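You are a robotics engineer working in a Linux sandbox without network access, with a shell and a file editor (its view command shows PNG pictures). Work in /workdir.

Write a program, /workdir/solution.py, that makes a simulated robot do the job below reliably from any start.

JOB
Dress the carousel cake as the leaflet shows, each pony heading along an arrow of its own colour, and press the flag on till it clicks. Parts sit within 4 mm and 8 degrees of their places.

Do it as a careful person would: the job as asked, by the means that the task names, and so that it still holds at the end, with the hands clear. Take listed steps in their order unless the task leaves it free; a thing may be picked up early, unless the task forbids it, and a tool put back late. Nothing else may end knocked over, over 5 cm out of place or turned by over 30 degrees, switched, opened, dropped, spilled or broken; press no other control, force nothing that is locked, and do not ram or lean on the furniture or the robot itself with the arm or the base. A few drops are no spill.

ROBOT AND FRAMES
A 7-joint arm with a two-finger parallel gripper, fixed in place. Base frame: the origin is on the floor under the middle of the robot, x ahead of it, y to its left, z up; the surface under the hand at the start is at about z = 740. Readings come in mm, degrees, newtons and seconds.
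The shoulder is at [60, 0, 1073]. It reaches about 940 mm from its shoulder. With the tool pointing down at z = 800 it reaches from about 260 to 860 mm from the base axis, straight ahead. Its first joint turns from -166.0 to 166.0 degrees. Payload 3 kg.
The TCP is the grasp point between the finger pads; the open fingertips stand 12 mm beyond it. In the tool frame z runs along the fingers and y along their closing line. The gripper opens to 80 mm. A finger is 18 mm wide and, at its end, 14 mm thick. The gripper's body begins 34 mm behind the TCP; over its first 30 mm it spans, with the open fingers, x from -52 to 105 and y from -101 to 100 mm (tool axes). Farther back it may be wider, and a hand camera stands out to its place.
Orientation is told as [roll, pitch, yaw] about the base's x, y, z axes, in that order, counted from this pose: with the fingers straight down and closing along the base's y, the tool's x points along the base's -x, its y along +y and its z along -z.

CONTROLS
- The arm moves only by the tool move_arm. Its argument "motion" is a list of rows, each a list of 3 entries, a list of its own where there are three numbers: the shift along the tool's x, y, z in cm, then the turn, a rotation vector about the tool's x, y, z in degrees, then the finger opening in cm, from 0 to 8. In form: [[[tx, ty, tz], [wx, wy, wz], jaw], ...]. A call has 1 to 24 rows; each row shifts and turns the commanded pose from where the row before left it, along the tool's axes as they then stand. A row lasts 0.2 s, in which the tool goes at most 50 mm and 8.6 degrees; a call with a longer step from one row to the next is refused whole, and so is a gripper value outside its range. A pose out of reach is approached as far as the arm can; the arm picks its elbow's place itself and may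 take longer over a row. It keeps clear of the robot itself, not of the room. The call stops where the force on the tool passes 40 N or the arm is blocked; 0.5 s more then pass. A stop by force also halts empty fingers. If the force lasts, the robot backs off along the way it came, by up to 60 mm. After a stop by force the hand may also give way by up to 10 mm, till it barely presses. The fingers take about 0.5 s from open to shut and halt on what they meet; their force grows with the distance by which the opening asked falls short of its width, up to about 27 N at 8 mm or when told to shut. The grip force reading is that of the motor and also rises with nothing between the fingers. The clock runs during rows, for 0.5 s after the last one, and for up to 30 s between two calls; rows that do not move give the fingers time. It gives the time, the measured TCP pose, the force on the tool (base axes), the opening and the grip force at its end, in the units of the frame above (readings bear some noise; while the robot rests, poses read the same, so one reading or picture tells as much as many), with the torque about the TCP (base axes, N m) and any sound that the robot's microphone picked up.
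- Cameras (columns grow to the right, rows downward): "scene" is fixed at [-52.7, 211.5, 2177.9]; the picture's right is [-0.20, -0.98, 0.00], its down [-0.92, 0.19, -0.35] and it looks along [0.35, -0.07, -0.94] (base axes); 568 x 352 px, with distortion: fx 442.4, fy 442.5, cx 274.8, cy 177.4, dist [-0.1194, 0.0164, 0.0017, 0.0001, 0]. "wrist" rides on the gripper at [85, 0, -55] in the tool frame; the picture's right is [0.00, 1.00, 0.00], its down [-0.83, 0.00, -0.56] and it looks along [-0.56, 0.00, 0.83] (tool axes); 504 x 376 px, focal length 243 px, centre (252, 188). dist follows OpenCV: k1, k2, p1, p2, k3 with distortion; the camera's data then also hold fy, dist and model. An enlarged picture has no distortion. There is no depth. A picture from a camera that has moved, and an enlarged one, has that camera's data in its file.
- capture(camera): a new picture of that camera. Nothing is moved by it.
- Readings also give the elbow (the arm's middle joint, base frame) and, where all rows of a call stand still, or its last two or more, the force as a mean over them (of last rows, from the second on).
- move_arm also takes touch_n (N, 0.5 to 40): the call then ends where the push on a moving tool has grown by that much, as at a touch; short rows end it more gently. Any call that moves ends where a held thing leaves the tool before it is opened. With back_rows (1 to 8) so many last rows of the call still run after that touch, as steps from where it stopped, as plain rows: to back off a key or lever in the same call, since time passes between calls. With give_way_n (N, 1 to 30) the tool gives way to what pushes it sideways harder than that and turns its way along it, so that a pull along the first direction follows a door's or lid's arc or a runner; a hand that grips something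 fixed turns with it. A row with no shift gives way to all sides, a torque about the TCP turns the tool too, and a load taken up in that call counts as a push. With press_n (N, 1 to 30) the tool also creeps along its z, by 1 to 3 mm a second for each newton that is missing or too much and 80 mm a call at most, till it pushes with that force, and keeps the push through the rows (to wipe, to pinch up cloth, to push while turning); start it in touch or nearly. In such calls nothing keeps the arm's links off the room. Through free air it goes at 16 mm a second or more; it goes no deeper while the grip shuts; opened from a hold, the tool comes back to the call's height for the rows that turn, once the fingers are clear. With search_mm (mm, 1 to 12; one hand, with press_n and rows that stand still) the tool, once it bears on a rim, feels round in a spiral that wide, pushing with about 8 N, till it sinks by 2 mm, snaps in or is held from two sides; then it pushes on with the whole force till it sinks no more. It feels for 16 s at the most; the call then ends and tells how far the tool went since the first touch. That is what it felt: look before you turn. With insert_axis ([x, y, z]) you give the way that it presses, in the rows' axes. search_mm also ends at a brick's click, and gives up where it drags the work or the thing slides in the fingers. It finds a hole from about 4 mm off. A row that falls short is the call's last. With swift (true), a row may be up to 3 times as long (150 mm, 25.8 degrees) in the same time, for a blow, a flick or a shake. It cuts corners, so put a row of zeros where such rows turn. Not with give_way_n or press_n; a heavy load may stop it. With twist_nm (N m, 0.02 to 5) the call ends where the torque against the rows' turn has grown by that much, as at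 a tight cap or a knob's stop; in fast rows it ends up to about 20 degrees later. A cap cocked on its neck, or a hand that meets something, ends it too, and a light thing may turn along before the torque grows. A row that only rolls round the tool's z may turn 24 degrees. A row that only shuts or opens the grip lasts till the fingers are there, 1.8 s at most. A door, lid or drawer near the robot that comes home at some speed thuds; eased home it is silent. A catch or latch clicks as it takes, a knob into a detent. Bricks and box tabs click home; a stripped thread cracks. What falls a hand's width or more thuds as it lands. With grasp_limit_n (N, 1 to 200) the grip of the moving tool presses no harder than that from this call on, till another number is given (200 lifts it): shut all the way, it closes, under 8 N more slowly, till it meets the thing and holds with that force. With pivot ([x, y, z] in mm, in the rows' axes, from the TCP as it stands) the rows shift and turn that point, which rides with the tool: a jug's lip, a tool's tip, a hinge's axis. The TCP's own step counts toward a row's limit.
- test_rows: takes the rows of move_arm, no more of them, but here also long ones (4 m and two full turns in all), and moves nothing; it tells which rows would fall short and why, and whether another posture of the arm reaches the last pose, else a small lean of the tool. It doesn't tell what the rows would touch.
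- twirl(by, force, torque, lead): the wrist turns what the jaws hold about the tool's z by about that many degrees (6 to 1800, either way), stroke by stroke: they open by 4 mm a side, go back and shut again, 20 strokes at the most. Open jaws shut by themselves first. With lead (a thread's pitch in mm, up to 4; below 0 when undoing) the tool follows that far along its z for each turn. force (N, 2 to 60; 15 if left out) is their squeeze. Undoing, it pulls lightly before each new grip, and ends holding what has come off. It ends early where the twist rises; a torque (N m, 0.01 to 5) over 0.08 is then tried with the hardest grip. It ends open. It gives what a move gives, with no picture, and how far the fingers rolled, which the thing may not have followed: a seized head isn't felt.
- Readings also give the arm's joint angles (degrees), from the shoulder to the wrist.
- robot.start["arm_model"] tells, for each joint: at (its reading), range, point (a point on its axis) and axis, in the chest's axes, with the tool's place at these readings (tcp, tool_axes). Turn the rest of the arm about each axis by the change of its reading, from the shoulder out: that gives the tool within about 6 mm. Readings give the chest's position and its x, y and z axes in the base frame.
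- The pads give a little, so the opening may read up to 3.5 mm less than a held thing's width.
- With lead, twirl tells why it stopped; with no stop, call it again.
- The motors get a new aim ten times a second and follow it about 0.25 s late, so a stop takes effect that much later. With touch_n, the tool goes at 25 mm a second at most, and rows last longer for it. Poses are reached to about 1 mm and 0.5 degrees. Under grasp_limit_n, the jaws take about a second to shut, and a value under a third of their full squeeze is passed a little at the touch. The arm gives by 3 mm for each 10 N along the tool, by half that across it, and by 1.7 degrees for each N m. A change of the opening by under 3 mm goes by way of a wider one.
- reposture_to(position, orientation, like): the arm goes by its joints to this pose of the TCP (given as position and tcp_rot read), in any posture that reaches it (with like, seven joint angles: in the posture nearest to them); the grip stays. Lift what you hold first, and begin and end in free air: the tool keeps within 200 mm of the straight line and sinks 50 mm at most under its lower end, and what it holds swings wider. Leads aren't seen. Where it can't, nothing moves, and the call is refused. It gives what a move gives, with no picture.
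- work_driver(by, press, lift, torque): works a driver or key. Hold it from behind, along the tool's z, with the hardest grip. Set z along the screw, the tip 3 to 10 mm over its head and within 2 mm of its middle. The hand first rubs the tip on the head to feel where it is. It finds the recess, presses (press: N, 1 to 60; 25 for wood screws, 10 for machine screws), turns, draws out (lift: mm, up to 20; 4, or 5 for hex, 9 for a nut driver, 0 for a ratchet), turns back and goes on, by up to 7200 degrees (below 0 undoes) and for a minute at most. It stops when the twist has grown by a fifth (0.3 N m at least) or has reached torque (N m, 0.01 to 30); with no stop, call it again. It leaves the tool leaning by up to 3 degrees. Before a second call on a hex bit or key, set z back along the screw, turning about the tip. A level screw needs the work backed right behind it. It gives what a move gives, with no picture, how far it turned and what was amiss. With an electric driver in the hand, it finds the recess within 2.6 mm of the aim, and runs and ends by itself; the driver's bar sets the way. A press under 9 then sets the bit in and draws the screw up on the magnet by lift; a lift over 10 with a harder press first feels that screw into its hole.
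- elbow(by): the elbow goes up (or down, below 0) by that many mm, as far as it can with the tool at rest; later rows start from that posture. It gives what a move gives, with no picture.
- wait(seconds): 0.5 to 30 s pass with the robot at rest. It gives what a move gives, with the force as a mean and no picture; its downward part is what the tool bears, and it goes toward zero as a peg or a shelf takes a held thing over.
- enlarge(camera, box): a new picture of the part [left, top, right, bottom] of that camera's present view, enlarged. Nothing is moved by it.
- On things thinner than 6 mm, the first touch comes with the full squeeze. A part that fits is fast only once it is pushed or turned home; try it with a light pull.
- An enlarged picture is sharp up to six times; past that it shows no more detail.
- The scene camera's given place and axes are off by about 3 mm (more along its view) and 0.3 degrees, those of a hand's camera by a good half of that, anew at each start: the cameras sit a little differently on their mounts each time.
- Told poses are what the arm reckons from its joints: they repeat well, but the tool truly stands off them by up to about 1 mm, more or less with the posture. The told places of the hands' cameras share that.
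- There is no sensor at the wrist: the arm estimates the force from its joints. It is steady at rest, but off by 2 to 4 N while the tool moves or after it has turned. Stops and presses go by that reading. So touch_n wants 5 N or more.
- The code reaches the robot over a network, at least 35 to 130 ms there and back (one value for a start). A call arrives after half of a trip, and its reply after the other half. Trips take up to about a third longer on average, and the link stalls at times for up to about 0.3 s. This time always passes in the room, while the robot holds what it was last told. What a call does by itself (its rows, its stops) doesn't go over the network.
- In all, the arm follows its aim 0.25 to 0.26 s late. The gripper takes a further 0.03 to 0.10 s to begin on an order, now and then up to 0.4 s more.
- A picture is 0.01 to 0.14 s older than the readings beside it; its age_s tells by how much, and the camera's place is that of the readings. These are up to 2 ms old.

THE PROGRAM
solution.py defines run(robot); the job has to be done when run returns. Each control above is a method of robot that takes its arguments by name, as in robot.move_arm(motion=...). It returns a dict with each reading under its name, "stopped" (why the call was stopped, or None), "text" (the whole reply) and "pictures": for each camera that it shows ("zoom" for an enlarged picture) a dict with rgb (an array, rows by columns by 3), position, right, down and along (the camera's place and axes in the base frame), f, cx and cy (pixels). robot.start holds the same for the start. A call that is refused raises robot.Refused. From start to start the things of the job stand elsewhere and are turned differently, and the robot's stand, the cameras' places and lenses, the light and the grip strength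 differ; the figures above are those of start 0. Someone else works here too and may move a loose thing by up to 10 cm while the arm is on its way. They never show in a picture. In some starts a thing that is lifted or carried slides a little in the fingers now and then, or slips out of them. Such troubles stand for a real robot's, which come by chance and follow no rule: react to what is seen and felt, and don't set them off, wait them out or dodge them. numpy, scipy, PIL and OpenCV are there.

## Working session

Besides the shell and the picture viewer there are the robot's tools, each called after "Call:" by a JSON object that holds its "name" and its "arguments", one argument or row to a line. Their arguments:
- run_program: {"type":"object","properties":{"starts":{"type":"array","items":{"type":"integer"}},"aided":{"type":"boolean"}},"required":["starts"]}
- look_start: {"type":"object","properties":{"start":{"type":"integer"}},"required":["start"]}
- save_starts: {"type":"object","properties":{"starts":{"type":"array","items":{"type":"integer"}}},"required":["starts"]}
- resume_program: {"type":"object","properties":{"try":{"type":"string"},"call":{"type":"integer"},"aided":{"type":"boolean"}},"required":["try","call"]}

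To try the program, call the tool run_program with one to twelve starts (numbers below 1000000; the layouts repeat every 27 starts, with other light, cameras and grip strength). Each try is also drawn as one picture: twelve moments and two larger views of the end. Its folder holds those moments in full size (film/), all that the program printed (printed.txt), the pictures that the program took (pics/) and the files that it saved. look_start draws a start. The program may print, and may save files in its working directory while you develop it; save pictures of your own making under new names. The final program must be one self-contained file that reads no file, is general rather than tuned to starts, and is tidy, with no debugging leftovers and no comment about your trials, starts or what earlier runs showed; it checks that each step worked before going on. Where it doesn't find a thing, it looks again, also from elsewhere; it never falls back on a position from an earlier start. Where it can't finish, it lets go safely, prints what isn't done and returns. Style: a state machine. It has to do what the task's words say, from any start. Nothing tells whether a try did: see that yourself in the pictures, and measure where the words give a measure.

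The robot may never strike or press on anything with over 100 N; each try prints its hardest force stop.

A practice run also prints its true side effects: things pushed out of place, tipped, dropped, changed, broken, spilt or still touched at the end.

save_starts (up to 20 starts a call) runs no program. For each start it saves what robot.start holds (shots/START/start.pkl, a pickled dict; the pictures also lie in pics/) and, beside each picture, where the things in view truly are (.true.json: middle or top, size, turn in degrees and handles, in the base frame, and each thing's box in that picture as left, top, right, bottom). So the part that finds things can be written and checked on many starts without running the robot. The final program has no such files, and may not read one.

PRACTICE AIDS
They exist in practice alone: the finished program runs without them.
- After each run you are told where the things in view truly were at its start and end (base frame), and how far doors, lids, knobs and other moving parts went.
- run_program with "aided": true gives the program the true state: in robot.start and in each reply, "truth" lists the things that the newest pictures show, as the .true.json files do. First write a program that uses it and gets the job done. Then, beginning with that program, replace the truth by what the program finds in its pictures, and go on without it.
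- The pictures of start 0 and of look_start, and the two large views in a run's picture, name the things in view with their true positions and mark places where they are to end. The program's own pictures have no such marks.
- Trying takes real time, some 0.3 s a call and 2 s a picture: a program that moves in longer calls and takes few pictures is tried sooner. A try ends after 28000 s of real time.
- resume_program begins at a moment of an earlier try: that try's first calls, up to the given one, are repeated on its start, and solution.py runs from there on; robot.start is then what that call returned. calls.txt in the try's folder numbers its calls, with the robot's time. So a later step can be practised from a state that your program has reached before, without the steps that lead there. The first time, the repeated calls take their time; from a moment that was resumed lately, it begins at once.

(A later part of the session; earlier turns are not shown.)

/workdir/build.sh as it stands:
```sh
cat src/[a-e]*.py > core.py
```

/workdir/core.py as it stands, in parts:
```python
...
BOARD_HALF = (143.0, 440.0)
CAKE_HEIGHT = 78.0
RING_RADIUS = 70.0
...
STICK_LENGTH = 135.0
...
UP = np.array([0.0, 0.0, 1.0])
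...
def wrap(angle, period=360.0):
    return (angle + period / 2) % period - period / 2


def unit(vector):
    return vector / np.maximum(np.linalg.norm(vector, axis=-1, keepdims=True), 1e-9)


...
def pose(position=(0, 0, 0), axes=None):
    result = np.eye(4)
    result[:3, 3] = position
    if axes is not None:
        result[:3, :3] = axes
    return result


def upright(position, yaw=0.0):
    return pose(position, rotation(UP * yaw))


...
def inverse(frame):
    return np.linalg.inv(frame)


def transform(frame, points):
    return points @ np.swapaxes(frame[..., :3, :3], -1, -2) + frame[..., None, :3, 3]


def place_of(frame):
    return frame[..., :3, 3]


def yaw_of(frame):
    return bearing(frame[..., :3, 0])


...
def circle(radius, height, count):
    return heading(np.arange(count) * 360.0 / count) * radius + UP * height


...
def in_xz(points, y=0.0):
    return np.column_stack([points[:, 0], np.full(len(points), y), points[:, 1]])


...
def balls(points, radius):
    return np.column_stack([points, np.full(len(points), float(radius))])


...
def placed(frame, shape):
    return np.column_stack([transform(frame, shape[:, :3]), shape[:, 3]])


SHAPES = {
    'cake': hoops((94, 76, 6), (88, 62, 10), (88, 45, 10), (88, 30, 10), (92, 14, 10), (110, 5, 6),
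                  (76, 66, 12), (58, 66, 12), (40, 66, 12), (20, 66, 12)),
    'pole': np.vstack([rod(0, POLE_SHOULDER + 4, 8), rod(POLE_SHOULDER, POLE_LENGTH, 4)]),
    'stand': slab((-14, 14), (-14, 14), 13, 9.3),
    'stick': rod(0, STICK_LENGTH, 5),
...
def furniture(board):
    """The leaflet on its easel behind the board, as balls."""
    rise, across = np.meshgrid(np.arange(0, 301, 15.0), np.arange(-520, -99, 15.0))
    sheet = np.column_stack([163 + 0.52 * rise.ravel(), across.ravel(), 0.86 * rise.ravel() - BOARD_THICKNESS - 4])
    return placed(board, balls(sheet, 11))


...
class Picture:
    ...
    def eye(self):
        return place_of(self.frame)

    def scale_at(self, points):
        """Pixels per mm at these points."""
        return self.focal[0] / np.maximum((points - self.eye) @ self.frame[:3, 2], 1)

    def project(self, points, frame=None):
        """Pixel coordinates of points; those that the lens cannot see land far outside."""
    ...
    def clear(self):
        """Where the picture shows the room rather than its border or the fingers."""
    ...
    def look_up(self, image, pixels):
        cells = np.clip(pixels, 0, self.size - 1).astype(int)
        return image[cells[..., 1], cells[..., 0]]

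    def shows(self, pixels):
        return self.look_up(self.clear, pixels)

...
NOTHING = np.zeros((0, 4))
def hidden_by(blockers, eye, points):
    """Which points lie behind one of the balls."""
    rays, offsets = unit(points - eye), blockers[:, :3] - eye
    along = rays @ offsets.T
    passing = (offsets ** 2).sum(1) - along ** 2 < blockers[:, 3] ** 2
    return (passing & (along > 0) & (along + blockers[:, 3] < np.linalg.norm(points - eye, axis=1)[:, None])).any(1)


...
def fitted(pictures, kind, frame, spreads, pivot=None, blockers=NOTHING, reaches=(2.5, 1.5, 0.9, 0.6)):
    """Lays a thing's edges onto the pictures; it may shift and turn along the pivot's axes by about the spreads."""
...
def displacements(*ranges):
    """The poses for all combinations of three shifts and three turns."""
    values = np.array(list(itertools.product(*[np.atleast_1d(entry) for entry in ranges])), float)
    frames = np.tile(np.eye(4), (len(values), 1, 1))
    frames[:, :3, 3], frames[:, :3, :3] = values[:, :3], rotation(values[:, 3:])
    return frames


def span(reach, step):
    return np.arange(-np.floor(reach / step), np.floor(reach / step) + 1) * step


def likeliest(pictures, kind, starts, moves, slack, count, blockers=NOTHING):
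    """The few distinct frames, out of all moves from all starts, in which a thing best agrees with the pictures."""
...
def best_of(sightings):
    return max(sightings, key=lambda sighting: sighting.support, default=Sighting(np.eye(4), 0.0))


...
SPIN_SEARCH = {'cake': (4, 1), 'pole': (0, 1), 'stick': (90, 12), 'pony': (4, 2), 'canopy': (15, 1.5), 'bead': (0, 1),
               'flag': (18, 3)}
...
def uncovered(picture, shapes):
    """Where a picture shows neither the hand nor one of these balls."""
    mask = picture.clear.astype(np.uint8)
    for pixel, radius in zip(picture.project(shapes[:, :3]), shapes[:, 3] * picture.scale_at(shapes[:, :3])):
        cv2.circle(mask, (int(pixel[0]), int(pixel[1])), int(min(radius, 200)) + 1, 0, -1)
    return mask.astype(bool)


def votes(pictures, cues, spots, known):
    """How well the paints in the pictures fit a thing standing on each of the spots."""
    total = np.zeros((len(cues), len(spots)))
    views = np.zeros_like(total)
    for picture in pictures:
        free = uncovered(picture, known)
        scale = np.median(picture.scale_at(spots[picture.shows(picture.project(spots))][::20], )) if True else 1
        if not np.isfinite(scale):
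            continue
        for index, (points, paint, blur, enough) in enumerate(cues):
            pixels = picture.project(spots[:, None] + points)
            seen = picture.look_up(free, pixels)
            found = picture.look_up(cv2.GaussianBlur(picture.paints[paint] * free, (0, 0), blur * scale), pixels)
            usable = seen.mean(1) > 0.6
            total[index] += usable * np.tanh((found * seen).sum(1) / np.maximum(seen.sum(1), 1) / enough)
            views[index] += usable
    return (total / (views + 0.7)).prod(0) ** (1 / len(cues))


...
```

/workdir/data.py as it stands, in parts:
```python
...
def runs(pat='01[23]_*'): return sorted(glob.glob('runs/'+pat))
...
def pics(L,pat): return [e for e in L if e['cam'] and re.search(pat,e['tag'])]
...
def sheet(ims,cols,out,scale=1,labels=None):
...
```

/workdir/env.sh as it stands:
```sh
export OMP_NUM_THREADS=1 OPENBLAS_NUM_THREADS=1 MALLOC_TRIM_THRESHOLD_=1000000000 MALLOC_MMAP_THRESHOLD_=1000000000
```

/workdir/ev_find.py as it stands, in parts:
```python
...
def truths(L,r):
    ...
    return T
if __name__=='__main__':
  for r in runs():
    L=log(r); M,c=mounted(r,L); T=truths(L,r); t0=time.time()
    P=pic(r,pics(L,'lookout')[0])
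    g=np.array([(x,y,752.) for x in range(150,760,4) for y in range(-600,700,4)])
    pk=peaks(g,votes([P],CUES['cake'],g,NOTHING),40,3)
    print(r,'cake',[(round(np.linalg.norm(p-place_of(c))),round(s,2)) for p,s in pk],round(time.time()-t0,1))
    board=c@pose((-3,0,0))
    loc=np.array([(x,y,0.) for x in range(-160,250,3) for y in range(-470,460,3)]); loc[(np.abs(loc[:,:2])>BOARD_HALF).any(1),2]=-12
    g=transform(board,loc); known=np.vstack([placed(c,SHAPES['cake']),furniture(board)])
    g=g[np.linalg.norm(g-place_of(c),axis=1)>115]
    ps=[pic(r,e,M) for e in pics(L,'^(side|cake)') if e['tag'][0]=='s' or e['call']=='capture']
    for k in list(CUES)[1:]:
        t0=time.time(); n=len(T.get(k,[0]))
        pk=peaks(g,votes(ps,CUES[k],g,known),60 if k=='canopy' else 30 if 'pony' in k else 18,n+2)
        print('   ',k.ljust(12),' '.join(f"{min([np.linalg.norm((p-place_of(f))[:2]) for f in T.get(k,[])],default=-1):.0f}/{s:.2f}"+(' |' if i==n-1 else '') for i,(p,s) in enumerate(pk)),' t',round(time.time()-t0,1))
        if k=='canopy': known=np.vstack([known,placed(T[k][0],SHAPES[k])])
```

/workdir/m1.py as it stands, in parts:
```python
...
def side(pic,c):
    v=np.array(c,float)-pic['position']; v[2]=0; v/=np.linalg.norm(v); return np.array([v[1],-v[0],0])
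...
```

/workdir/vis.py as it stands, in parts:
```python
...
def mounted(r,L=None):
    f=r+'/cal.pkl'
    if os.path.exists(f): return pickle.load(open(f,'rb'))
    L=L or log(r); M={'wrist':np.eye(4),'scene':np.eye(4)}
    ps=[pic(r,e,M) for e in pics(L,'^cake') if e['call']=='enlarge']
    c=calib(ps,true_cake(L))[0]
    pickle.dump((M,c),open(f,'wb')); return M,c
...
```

```bash
cd /workdir; . ./env.sh; cat > src/d5_finding.py <<'E'


# ----------------------------------------------------------------------------------------------
# Finding things anywhere on the table
# ----------------------------------------------------------------------------------------------
def on_axis(*heights):
    return np.outer(heights, UP)


PONY_COLOURS = ('blue', 'yellow', 'pink')
# Paints that give a standing thing away however it is turned: (points, paints, blur in mm, share that is enough).
CUES = {
    'cake': [(np.vstack([circle(48, CAKE_HEIGHT, 12), circle(88, CAKE_HEIGHT, 12)]), ['white'], 2, 0.9),
             (circle(RING_RADIUS, CAKE_HEIGHT, 25), ['dark'], 2, 0.5), (on_axis(CAKE_HEIGHT), ['dark'], 4, 0.3)],
    'canopy': [(np.vstack([circle(35, 40, 7), circle(82, 18, 11)]), [paint], 4, 0.5) for paint in ('pink', 'blue')]
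    + [(on_axis(55, 62, 70), ['yellow'], 5, 0.3)],
    'pole': [(on_axis(*range(40, 161, 15)), ['yellow'], 4, 0.8)],
    'stick': [(on_axis(STICK_LENGTH - 1), ['white'], 2.5, 0.7), (on_axis(*range(60, 125, 8)), ['pink'], 3, 0.1)],
    'pony': [(on_axis(33), PONY_COLOURS, 10, 0.35), (on_axis(28), ['dark'], 10, 0.4)],
    'bead': [(on_axis(11), ['green'], 6, 0.7)],
    'flag': [(on_axis(6, 16), ['yellow'], 4, 0.5), (circle(13, 48, 8), ['pink'], 5, 0.1)],
}
# The turn after which a kind looks the same again, and how far from a cue's peak it may stand.
SYMMETRY = {'cake': 60, 'canopy': 30, 'pole': 1, 'stick': 180, 'pony': 360, 'bead': 1, 'flag': 360}
CUE_ERROR = {'cake': 8, 'canopy': 10, 'pole': 6, 'stick': 5, 'pony': 18, 'bead': 7, 'flag': 8}


def uncovered(picture, known):
    """Where a picture shows neither the hand nor one of these balls."""
    mask = picture.clear.astype(np.uint8)
    for pixel, radius in zip(picture.project(known[:, :3]), known[:, 3] * picture.scale_at(known[:, :3])):
        cv2.circle(mask, (int(pixel[0]), int(pixel[1])), int(min(radius, 200)) + 1, 0, -1)
    return mask.astype(bool)


def votes(pictures, cues, spots, known):
    """How well the paints in the pictures fit a thing standing on each of the spots."""
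    total, views = np.zeros((2, len(cues), len(spots)))
    for picture in pictures:
        free = uncovered(picture, known)
        shown = np.flatnonzero(picture.shows(picture.project(spots + cues[0][0].mean(0))))
        for index, (points, paints, blur, enough) in enumerate(cues if len(shown) else []):
            paint = cv2.GaussianBlur(np.max([picture.paints[name] for name in paints], 0) * free, (0, 0),
                                     blur * np.median(picture.scale_at(spots[shown])))
            pixels = picture.project(spots[shown, None] + points)
            seen = picture.look_up(free, pixels)
            share = (picture.look_up(paint, pixels) * seen).sum(1) / np.maximum(seen.sum(1), 1)
            usable = seen.mean(1) > 0.6
            total[index, shown] += usable * np.tanh(share / enough)
            views[index, shown] += usable
    return (total / (views + 0.7)).prod(0) ** (1 / len(cues))


def peaks(spots, score, apart, count):
    """The best spots that lie some way apart."""
    score, chosen = score.copy(), []
    while len(chosen) < count and score.max() > 0.08:
        chosen.append(spots[score.argmax()])
        score[np.linalg.norm(spots[:, :2] - chosen[-1][:2], axis=1) < apart] = 0
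    return chosen


def best_views(pictures, kind, frame, blockers, count=3):
    """The pictures, each from another place, that show a thing largest."""
    points = placed(frame, SHAPES[kind])[::1 + len(SHAPES[kind]) // 20, :3]

    def worth(picture):
        seen = picture.shows(picture.project(points)) & ~hidden_by(blockers, picture.eye, points)
        slant = np.hypot(*unit(picture.eye - points.mean(0))[:2])
        return (seen * picture.scale_at(points)).mean() * seen.mean() * (0.5 + slant)

    chosen = []
    for picture in sorted(pictures, key=worth, reverse=True):
        if worth(picture) > 0.15 and all(np.linalg.norm(picture.eye - other.eye) > 20 for other in chosen):
            chosen.append(picture)
    return chosen[:count]


def examine(pictures, kind, spot, blockers):
    """The best fit of a thing standing near a spot, however it is turned."""
    pictures = best_views(pictures, kind, pose(spot), blockers)
    sector = min(SYMMETRY[kind], 45)
    starts = [upright(spot, yaw) for yaw in np.arange(0, SYMMETRY[kind], sector)]
    shifts = span(CUE_ERROR[kind], 2)
    moves = displacements(shifts, shifts, 0, 0, 0, span(sector / 2, 3 * SPIN_SEARCH[kind][1]))
    return best_of(fitted(pictures, kind, start, (2, 2, 0.5, 0, 0, 3 * (sector > 1)), start, blockers, (3, 2, 1.2, 0.8))
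                   for start in likeliest(pictures, kind, starts, moves, 1.2, 4, blockers))


def pony_colour(pictures, frame, blockers=NOTHING):
    """The paint that covers most of a pony's near side."""
    body = np.array([(x, z) for x in (-12, 0, 10) for z in (24 if x else 30.5, 31)] + [(-14, 38), (8, 36), (12, 42), (17, 49)])
    shares = np.zeros(len(PONY_COLOURS))
    for picture in best_views(pictures, 'pony', frame, blockers):
        sight = unit(transform(inverse(frame), picture.eye[None])[0] - UP * 35)
        pixels = picture.project(transform(frame, in_xz(body, 4 * np.sign(sight[1]))))
        shares += [abs(sight[1]) * picture.look_up(picture.paints[name], pixels).mean() for name in PONY_COLOURS]
    return PONY_COLOURS[shares.argmax()], shares


def find(pictures, kind, spots, known, count=1):
    """The sightings of a kind of thing on the given spots, best first; known things hide what is behind them."""
    candidates = peaks(spots, votes(pictures, CUES[kind], spots, known), 2 * CUE_ERROR[kind] + 4, 2 * count + 2)
    sightings = sorted((examine(pictures, kind, spot, known) for spot in candidates), key=lambda s: -s.support)
    kept = []
    for sighting in sightings:
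        if all(np.linalg.norm(place_of(sighting.frame - other.frame)) > 20 for other in kept):
            kept.append(sighting)
    return kept
E
sh build.sh; python - <<'E'
s=open('ev_find.py').read()
s=s[:s.index("if __name__")]+'''if __name__=='__main__':
  for r in runs(sys.argv[1] if len(sys.argv)>1 else '01[23]_*'):
    L=log(r); M,c=mounted(r,L); T=truths(L,r); t0=time.time()
    T['pony']=sum((T.get(k+' pony',[]) for k in PONY_COLOURS),[])
    P=pic(r,pics(L,'lookout')[0])
    g=np.array([(x,y,752.) for x in range(150,760,4) for y in range(-600,700,4)])
    pk=find([P],'cake',g,NOTHING)
    print(r,'cake',' '.join(f"{np.linalg.norm(place_of(s.frame-c)):.0f},{wrap(yaw_of(s.frame)-yaw_of(c),60):.0f}/{s.support:.2f}" for s in pk),round(time.time()-t0,1))
    board=c@pose((-3,0,0))
    loc=np.array([(x,y,0.) for x in range(-160,250,3) for y in range(-470,460,3)]); on=(np.abs(loc[:,:2])<BOARD_HALF).all(1); loc[~on,2]=-12
    g=transform(board,loc); known=np.vstack([placed(c,SHAPES['cake']),furniture(board)])
    ok=(np.linalg.norm(g-place_of(c),axis=1)>115)&~((loc[:,0]>150)&(loc[:,1]<-100))
    ps=[pic(r,e,M) for e in pics(L,'^(side|cake)') if e['tag'][0]=='s' or e['call']=='capture']
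    for k in ('canopy','pole','stick','pony','bead','flag'):
        t0=time.time(); n=6 if k in ('pony','stick') else 1
        pk=find(ps,k,g[ok&(on|(k in('bead','flag','canopy')))],known,n); out=[]
        for i,s in enumerate(pk[:n+2]):
            f=min(T.get(k,[np.eye(4)]),key=lambda f:np.linalg.norm(place_of(f-s.frame)))
            o=f"{np.linalg.norm(place_of(f-s.frame)):.0f}"+(f",{wrap(yaw_of(s.frame)-yaw_of(f),SYMMETRY[k]):.0f}" if k in('pony','flag','canopy') else '')+f"/{s.support:.2f}"
            if k=='pony' and i<n:
                col,sh=pony_colour(ps,s.frame,known); sh=np.sort(sh); o+=f"({sh[2]:.1f}:{sh[1]:.1f}{'' if any(f is x for x in T.get(col+' pony',[])) else ' WRONG'})"
            out.append(o+(' |' if i==n-1 else ''))
        print('   ',k.ljust(7),' '.join(out),' t',round(time.time()-t0,1),flush=True)
        if k in('canopy','pole','stick'): known=np.vstack([known]+[placed(s.frame,SHAPES[k]) for s in pk[:n]])
'''
open('ev_find.py','w').write(s)
E
(python ev_find.py '013_start1*' > /tmp/a.txt &  python ev_find.py '01[23]_start[2-9]*' > /tmp/b.txt; wait); cat /tmp/a.txt /tmp/b.txt
```

```text
runs/013_start1 cake 5,0/0.13 347,-14/0.12 280,-22/0.11 294,-20/0.10 2.5
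    canopy  1,-0/0.73 | 106,-13/0.11 31,9/0.10  t 7.0
    pole    1/0.43 | 633/0.14 264/0.13  t 3.0
    stick   1/0.45 1/0.42 1/0.42 2/0.37 2/0.33 2/0.31 | 422/0.14 71/0.14  t 18.6
    pony    1,1/0.39(0.4:0.0) 1,-1/0.38(0.4:0.0) 1,-1/0.38(0.7:0.0) 1,-0/0.37(0.7:0.0) 2,-0/0.35(1.0:0.0) 1,0/0.34(1.0:0.0) | 737,-10/0.18 55,-178/0.16  t 62.4
    bead    2/0.52 |  t 2.1
    flag    1,-4/0.49 | 21,-149/0.29 210,37/0.18  t 5.7
runs/013_start10 cake 2,-0/0.42 255,-25/0.19 439,-6/0.17 257,-1/0.15 1.3
    canopy  1,0/0.77 | 76,-3/0.12 84,6/0.11  t 4.8
    pole    1/0.49 | 34/0.22  t 3.4
    stick   1/0.48 1/0.46 1/0.45 1/0.44 1/0.43 1/0.41 | 278/0.16 513/0.16  t 19.3
    pony    1,-0/0.43(0.4:0.0) 0,-0/0.43(0.7:0.0) 0,-0/0.40(1.0:0.0) 1,-0/0.40(0.7:0.0) 1,0/0.37(1.1:0.0) 52,-179/0.20(0.2:0.0 WRONG) | 393,-179/0.20 252,84/0.19  t 71.8
    bead    1/0.54 |  t 2.0
    flag    13,-1/0.39 | 404,90/0.12  t 5.4
runs/013_start14 cake 5,3/0.19 438,-6/0.17 379,-14/0.14 308,-2/0.14 1.6
    canopy  0,-0/0.76 | 26,-9/0.11 68,-14/0.11  t 5.5
    pole    1/0.50 | 37/0.20  t 3.6
    stick   1/0.45 1/0.44 1/0.43 1/0.42 1/0.40 1/0.36 | 284/0.13 538/0.13  t 15.7
    pony    0,0/0.42(0.6:0.0) 0,0/0.41(0.7:0.0) 0,-0/0.40(1.1:0.0) 0,1/0.37(1.0:0.0) 63,87/0.20(0.3:0.0 WRONG) 453,-178/0.18(0.3:0.1 WRONG) | 35,179/0.17 509,105/0.16  t 58.8
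    bead    1/0.57 | 24/0.11  t 1.2
    flag    968,162/0.57 | 1036,180/0.21 1087,72/0.20  t 5.3
runs/013_start15 cake 4,3/0.19 274,3/0.18 335,-24/0.13 0.9
    canopy  1,-0/0.75 | 70,6/0.11 20,15/0.11  t 4.7
    pole    1/0.46 | 36/0.20 272/0.07  t 2.1
    stick   1/0.47 1/0.45 1/0.44 1/0.42 1/0.42 2/0.40 | 22/0.17 527/0.12  t 11.4
    pony    1,-1/0.42(0.4:0.0) 1,-0/0.42(0.7:0.0) 1,1/0.39(1.0:0.0) 1,0/0.37(0.7:0.0) 0,0/0.37(1.1:0.0) 674,-116/0.27(0.1:0.0 WRONG) | 48,5/0.19 106,-100/0.19  t 38.0
    bead    1/0.53 |  t 0.8
    flag    1,-1/0.57 | 528,-64/0.18 431,-176/0.17  t 3.6
runs/013_start18 cake 1,-0/0.21 329,-23/0.14 280,-27/0.14 445,2/0.14 0.7
    canopy  1,0/0.77 | 122,6/0.12 26,-6/0.11  t 3.2
    pole    1/0.47 | 265/0.14  t 2.0
    stick   1/0.47 1/0.46 1/0.46 1/0.45 1/0.45 1/0.41 | 55/0.14 128/0.12  t 10.8
    pony    2,-0/0.43(1.0:0.0) 1,-1/0.40(0.5:0.0) 2,-0/0.39(0.5:0.0) 2,-0/0.38(1.3:0.0) 1,0/0.37(1.3:0.0) 1,0/0.35(0.9:0.0) | 91,90/0.22 724,177/0.20  t 40.2
    bead    1/0.52 | 22/0.08  t 1.1
    flag    1,0/0.52 | 647,17/0.20 585,-28/0.19  t 3.8
runs/013_start19 cake 4,3/0.18 310,1/0.15 261,-14/0.12 430,-6/0.00 0.6
    canopy  1,-0/0.78 | 85,10/0.13 70,9/0.11  t 3.3
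    pole    1/0.47 | 37/0.20 269/0.11  t 2.1
    stick   1/0.51 1/0.50 1/0.50 1/0.49 2/0.47 1/0.46 | 336/0.15 486/0.14  t 11.2
    pony    1,-0/0.43(1.0:0.0) 0,-1/0.43(0.6:0.0) 1,-0/0.40(0.5:0.0) 1,-1/0.39(1.2:0.0) 1,-0/0.39(0.9:0.0) 1,-0/0.39(1.3:0.0) | 97,-90/0.24 55,-179/0.21  t 40.7
    bead    1/0.60 | 31/0.17 24/0.15  t 1.3
    flag    956,9/0.57 | 1046,136/0.21 1083,155/0.18  t 4.7
runs/012_start2 cake 1,-0/0.21 301,-24/0.18 311,-22/0.14 275,17/0.13 1.5
    canopy  2,-0/0.78 | 66,-5/0.11 91,5/0.11  t 6.3
    pole    1/0.48 | 33/0.25 273/0.10  t 3.7
    stick   2/0.46 2/0.46 1/0.45 2/0.45 1/0.43 2/0.41 | 519/0.15 327/0.13  t 19.8
    pony    1,0/0.47(0.4:0.0) 1,-0/0.46(0.4:0.0) 2,-0/0.43(0.7:0.0) 1,0/0.40(1.0:0.0) 2,0/0.39(1.1:0.0) 1,0/0.38(0.7:0.0) | 665,34/0.21 470,-1/0.19  t 61.2
    bead    2/0.59 | 23/0.11 26/0.08  t 1.8
    flag    2,0/0.57 | 569,78/0.18 411,24/0.12  t 5.5
runs/013_start20 cake 399,12/0.22 4,3/0.18 280,29/0.16 259,-15/0.12 1.5
    canopy  1,-0/0.75 | 90,12/0.13  t 5.0
    pole    1/0.46 | 256/0.12 269/0.11  t 2.2
    stick   1/0.44 2/0.44 1/0.44 2/0.43 2/0.40 1/0.39 | 440/0.20 499/0.15  t 17.3
    pony    1,-0/0.41(0.4:0.0) 2,-0/0.40(0.7:0.0) 1,-0/0.38(1.0:0.0) 2,-0/0.37(1.1:0.0) 1,0/0.36(0.7:0.0) 418,179/0.21(0.2:0.0 WRONG) | 38,172/0.20 561,-13/0.20  t 73.0
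    bead    2/0.50 | 25/0.14  t 2.5
    flag    2,-0/0.58 | 596,-35/0.21 567,-34/0.17  t 6.7
runs/013_start21 cake 2,-0/0.47 402,19/0.18 338,13/0.16 428,21/0.15 1.1
    canopy  1,-0/0.82 | 64,-11/0.15 67,2/0.15  t 5.2
    pole    1/0.53 | 50/0.25  t 3.4
    stick   2/0.48 2/0.47 3/0.46 2/0.46 3/0.45 2/0.45 | 422/0.20 522/0.14  t 15.9
    pony    1,-0/0.47(0.4:0.0) 1,-0/0.45(0.7:0.0) 2,-0/0.44(0.7:0.0) 2,0/0.42(0.9:0.0) 2,1/0.39(1.0:0.0) 57,-179/0.24(0.1:0.0 WRONG) | 29,175/0.20 251,90/0.20  t 59.6
    bead    2/0.70 | 29/0.12  t 1.6
    flag    1,-0/0.61 | 22,62/0.33 687,-37/0.19  t 5.2
runs/013_start25 cake 3,-0/0.25 270,-12/0.21 235,-13/0.18 358,-21/0.00 0.9
    canopy  1,-0/0.83 | 86,7/0.16 29,-9/0.13  t 4.9
    pole    1/0.54 | 655/0.19  t 2.8
    stick   1/0.51 1/0.50 1/0.49 1/0.47 1/0.46 1/0.46 | 520/0.15 528/0.14  t 11.7
    pony    1,0/0.51(0.4:0.0) 1,0/0.45(0.7:0.0) 1,-0/0.44(1.0:0.0) 1,-0/0.43(0.7:0.0) 1,0/0.42(1.1:0.0) 56,-179/0.23(0.3:0.0 WRONG) | 276,-4/0.21 409,-2/0.19  t 40.3
    bead    1/0.70 | 25/0.13  t 1.0
    flag    1,0/0.56 | 604,-176/0.19 288,-102/0.19  t 3.6
runs/013_start3 cake 388,9/0.20 275,30/0.17 7,3/0.16 250,-16/0.12 0.8
    canopy  1,0/0.68 | 89,10/0.12 67,7/0.09  t 3.5
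    pole    1/0.40 | 21/0.24 42/0.17  t 2.1
    stick   1/0.43 1/0.43 1/0.42 1/0.38 1/0.38 2/0.36 | 494/0.13 534/0.10  t 10.4
    pony    1,-1/0.36(0.4:0.0) 2,-0/0.35(0.7:0.0) 1,-0/0.34(1.1:0.0) 1,0/0.32(0.7:0.0) 1,1/0.32(1.0:0.0) 420,-179/0.20(0.1:0.0 WRONG) | 61,-91/0.19 452,-9/0.18  t 39.4
    bead    2/0.53 | 24/0.18  t 1.2
    flag    1,0/0.45 | 454,28/0.18 391,167/0.13  t 3.9
runs/013_start4 cake 6,2/0.18 377,-1/0.16 306,25/0.15 317,-19/0.15 0.8
    canopy  1,-1/0.77 | 69,-15/0.12 68,-7/0.10  t 3.4
    pole    0/0.49 | 33/0.19  t 2.2
    stick   1/0.50 1/0.50 1/0.47 1/0.45 1/0.45 1/0.44 | 180/0.14 535/0.13  t 11.3
    pony    1,-0/0.44(0.4:0.0) 1,0/0.43(0.7:0.0) 1,-0/0.41(0.6:0.0) 1,0/0.40(1.0:0.0) 0,-1/0.40(1.0:0.0) 387,95/0.20(0.0:0.0 WRONG) | 49,-178/0.20 453,-179/0.18  t 41.0
    bead    1/0.58 | 23/0.21 25/0.16  t 1.3
    flag    1030,-34/0.50 | 1062,19/0.17  t 4.3
runs/013_start6 cake 2,-0/0.26 319,-3/0.19 356,-20/0.17 66,2/0.11 1.0
    canopy  1,0/0.75 | 69,-4/0.13 75,2/0.12  t 4.4
    pole    1/0.47 | 637/0.16 99/0.12  t 2.6
    stick   2/0.46 1/0.45 2/0.42 2/0.42 2/0.41 2/0.39 | 98/0.15 76/0.14  t 11.6
    pony    2,-0/0.42(0.7:0.0) 1,0/0.41(0.4:0.0) 2,0/0.38(1.0:0.0) 2,-0/0.37(0.6:0.0) 3,-1/0.35(1.0:0.0) 746,-2/0.24(0.0:0.0) | 56,-176/0.20 455,-6/0.20  t 44.6
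    bead    2/0.54 | 22/0.10  t 1.5
    flag    2,-0/0.56 | 288,59/0.20 486,-39/0.18  t 4.6
```

```bash
cd /workdir; . ./env.sh; cat > vm.py <<'E'
from ev_find import *
import core
ims=[]
for r in ('runs/013_start3','runs/013_start25','runs/013_start14','runs/013_start6'):
    L=log(r); M,c=mounted(r,L); T=truths(L,r)
    board=c@pose((-3,0,0)); xs=range(-141,142,3); ys=range(-438,440,3)
    loc=np.array([(x,y,0.) for x in xs for y in ys]); g=transform(board,loc)
    known=np.vstack([placed(c,SHAPES['cake']),furniture(board)]+[placed(f,SHAPES[k]) for k in ('canopy','pole','stick') for f in T[k]])
    ps=[pic(r,e,M) for e in pics(L,'^(side|cake)') if e['tag'][0]=='s' or e['call']=='capture']
    v=np.dstack([votes(ps,[(on_axis(33),[col],10,0.3)],g,known).reshape(len(xs),len(ys)) for col in ('pink','yellow','blue')])
    ims.append((v*255/0.7).clip(0,255).astype(np.uint8))
    v=votes(ps,[(on_axis(28),['dark'],10,0.4)],g,known).reshape(len(xs),len(ys))
    ims.append((v*255).clip(0,255).astype(np.uint8))
sheet(ims,2,'pics/vm.png',2.5)
E
python vm.py
```

```text
(no output)
```

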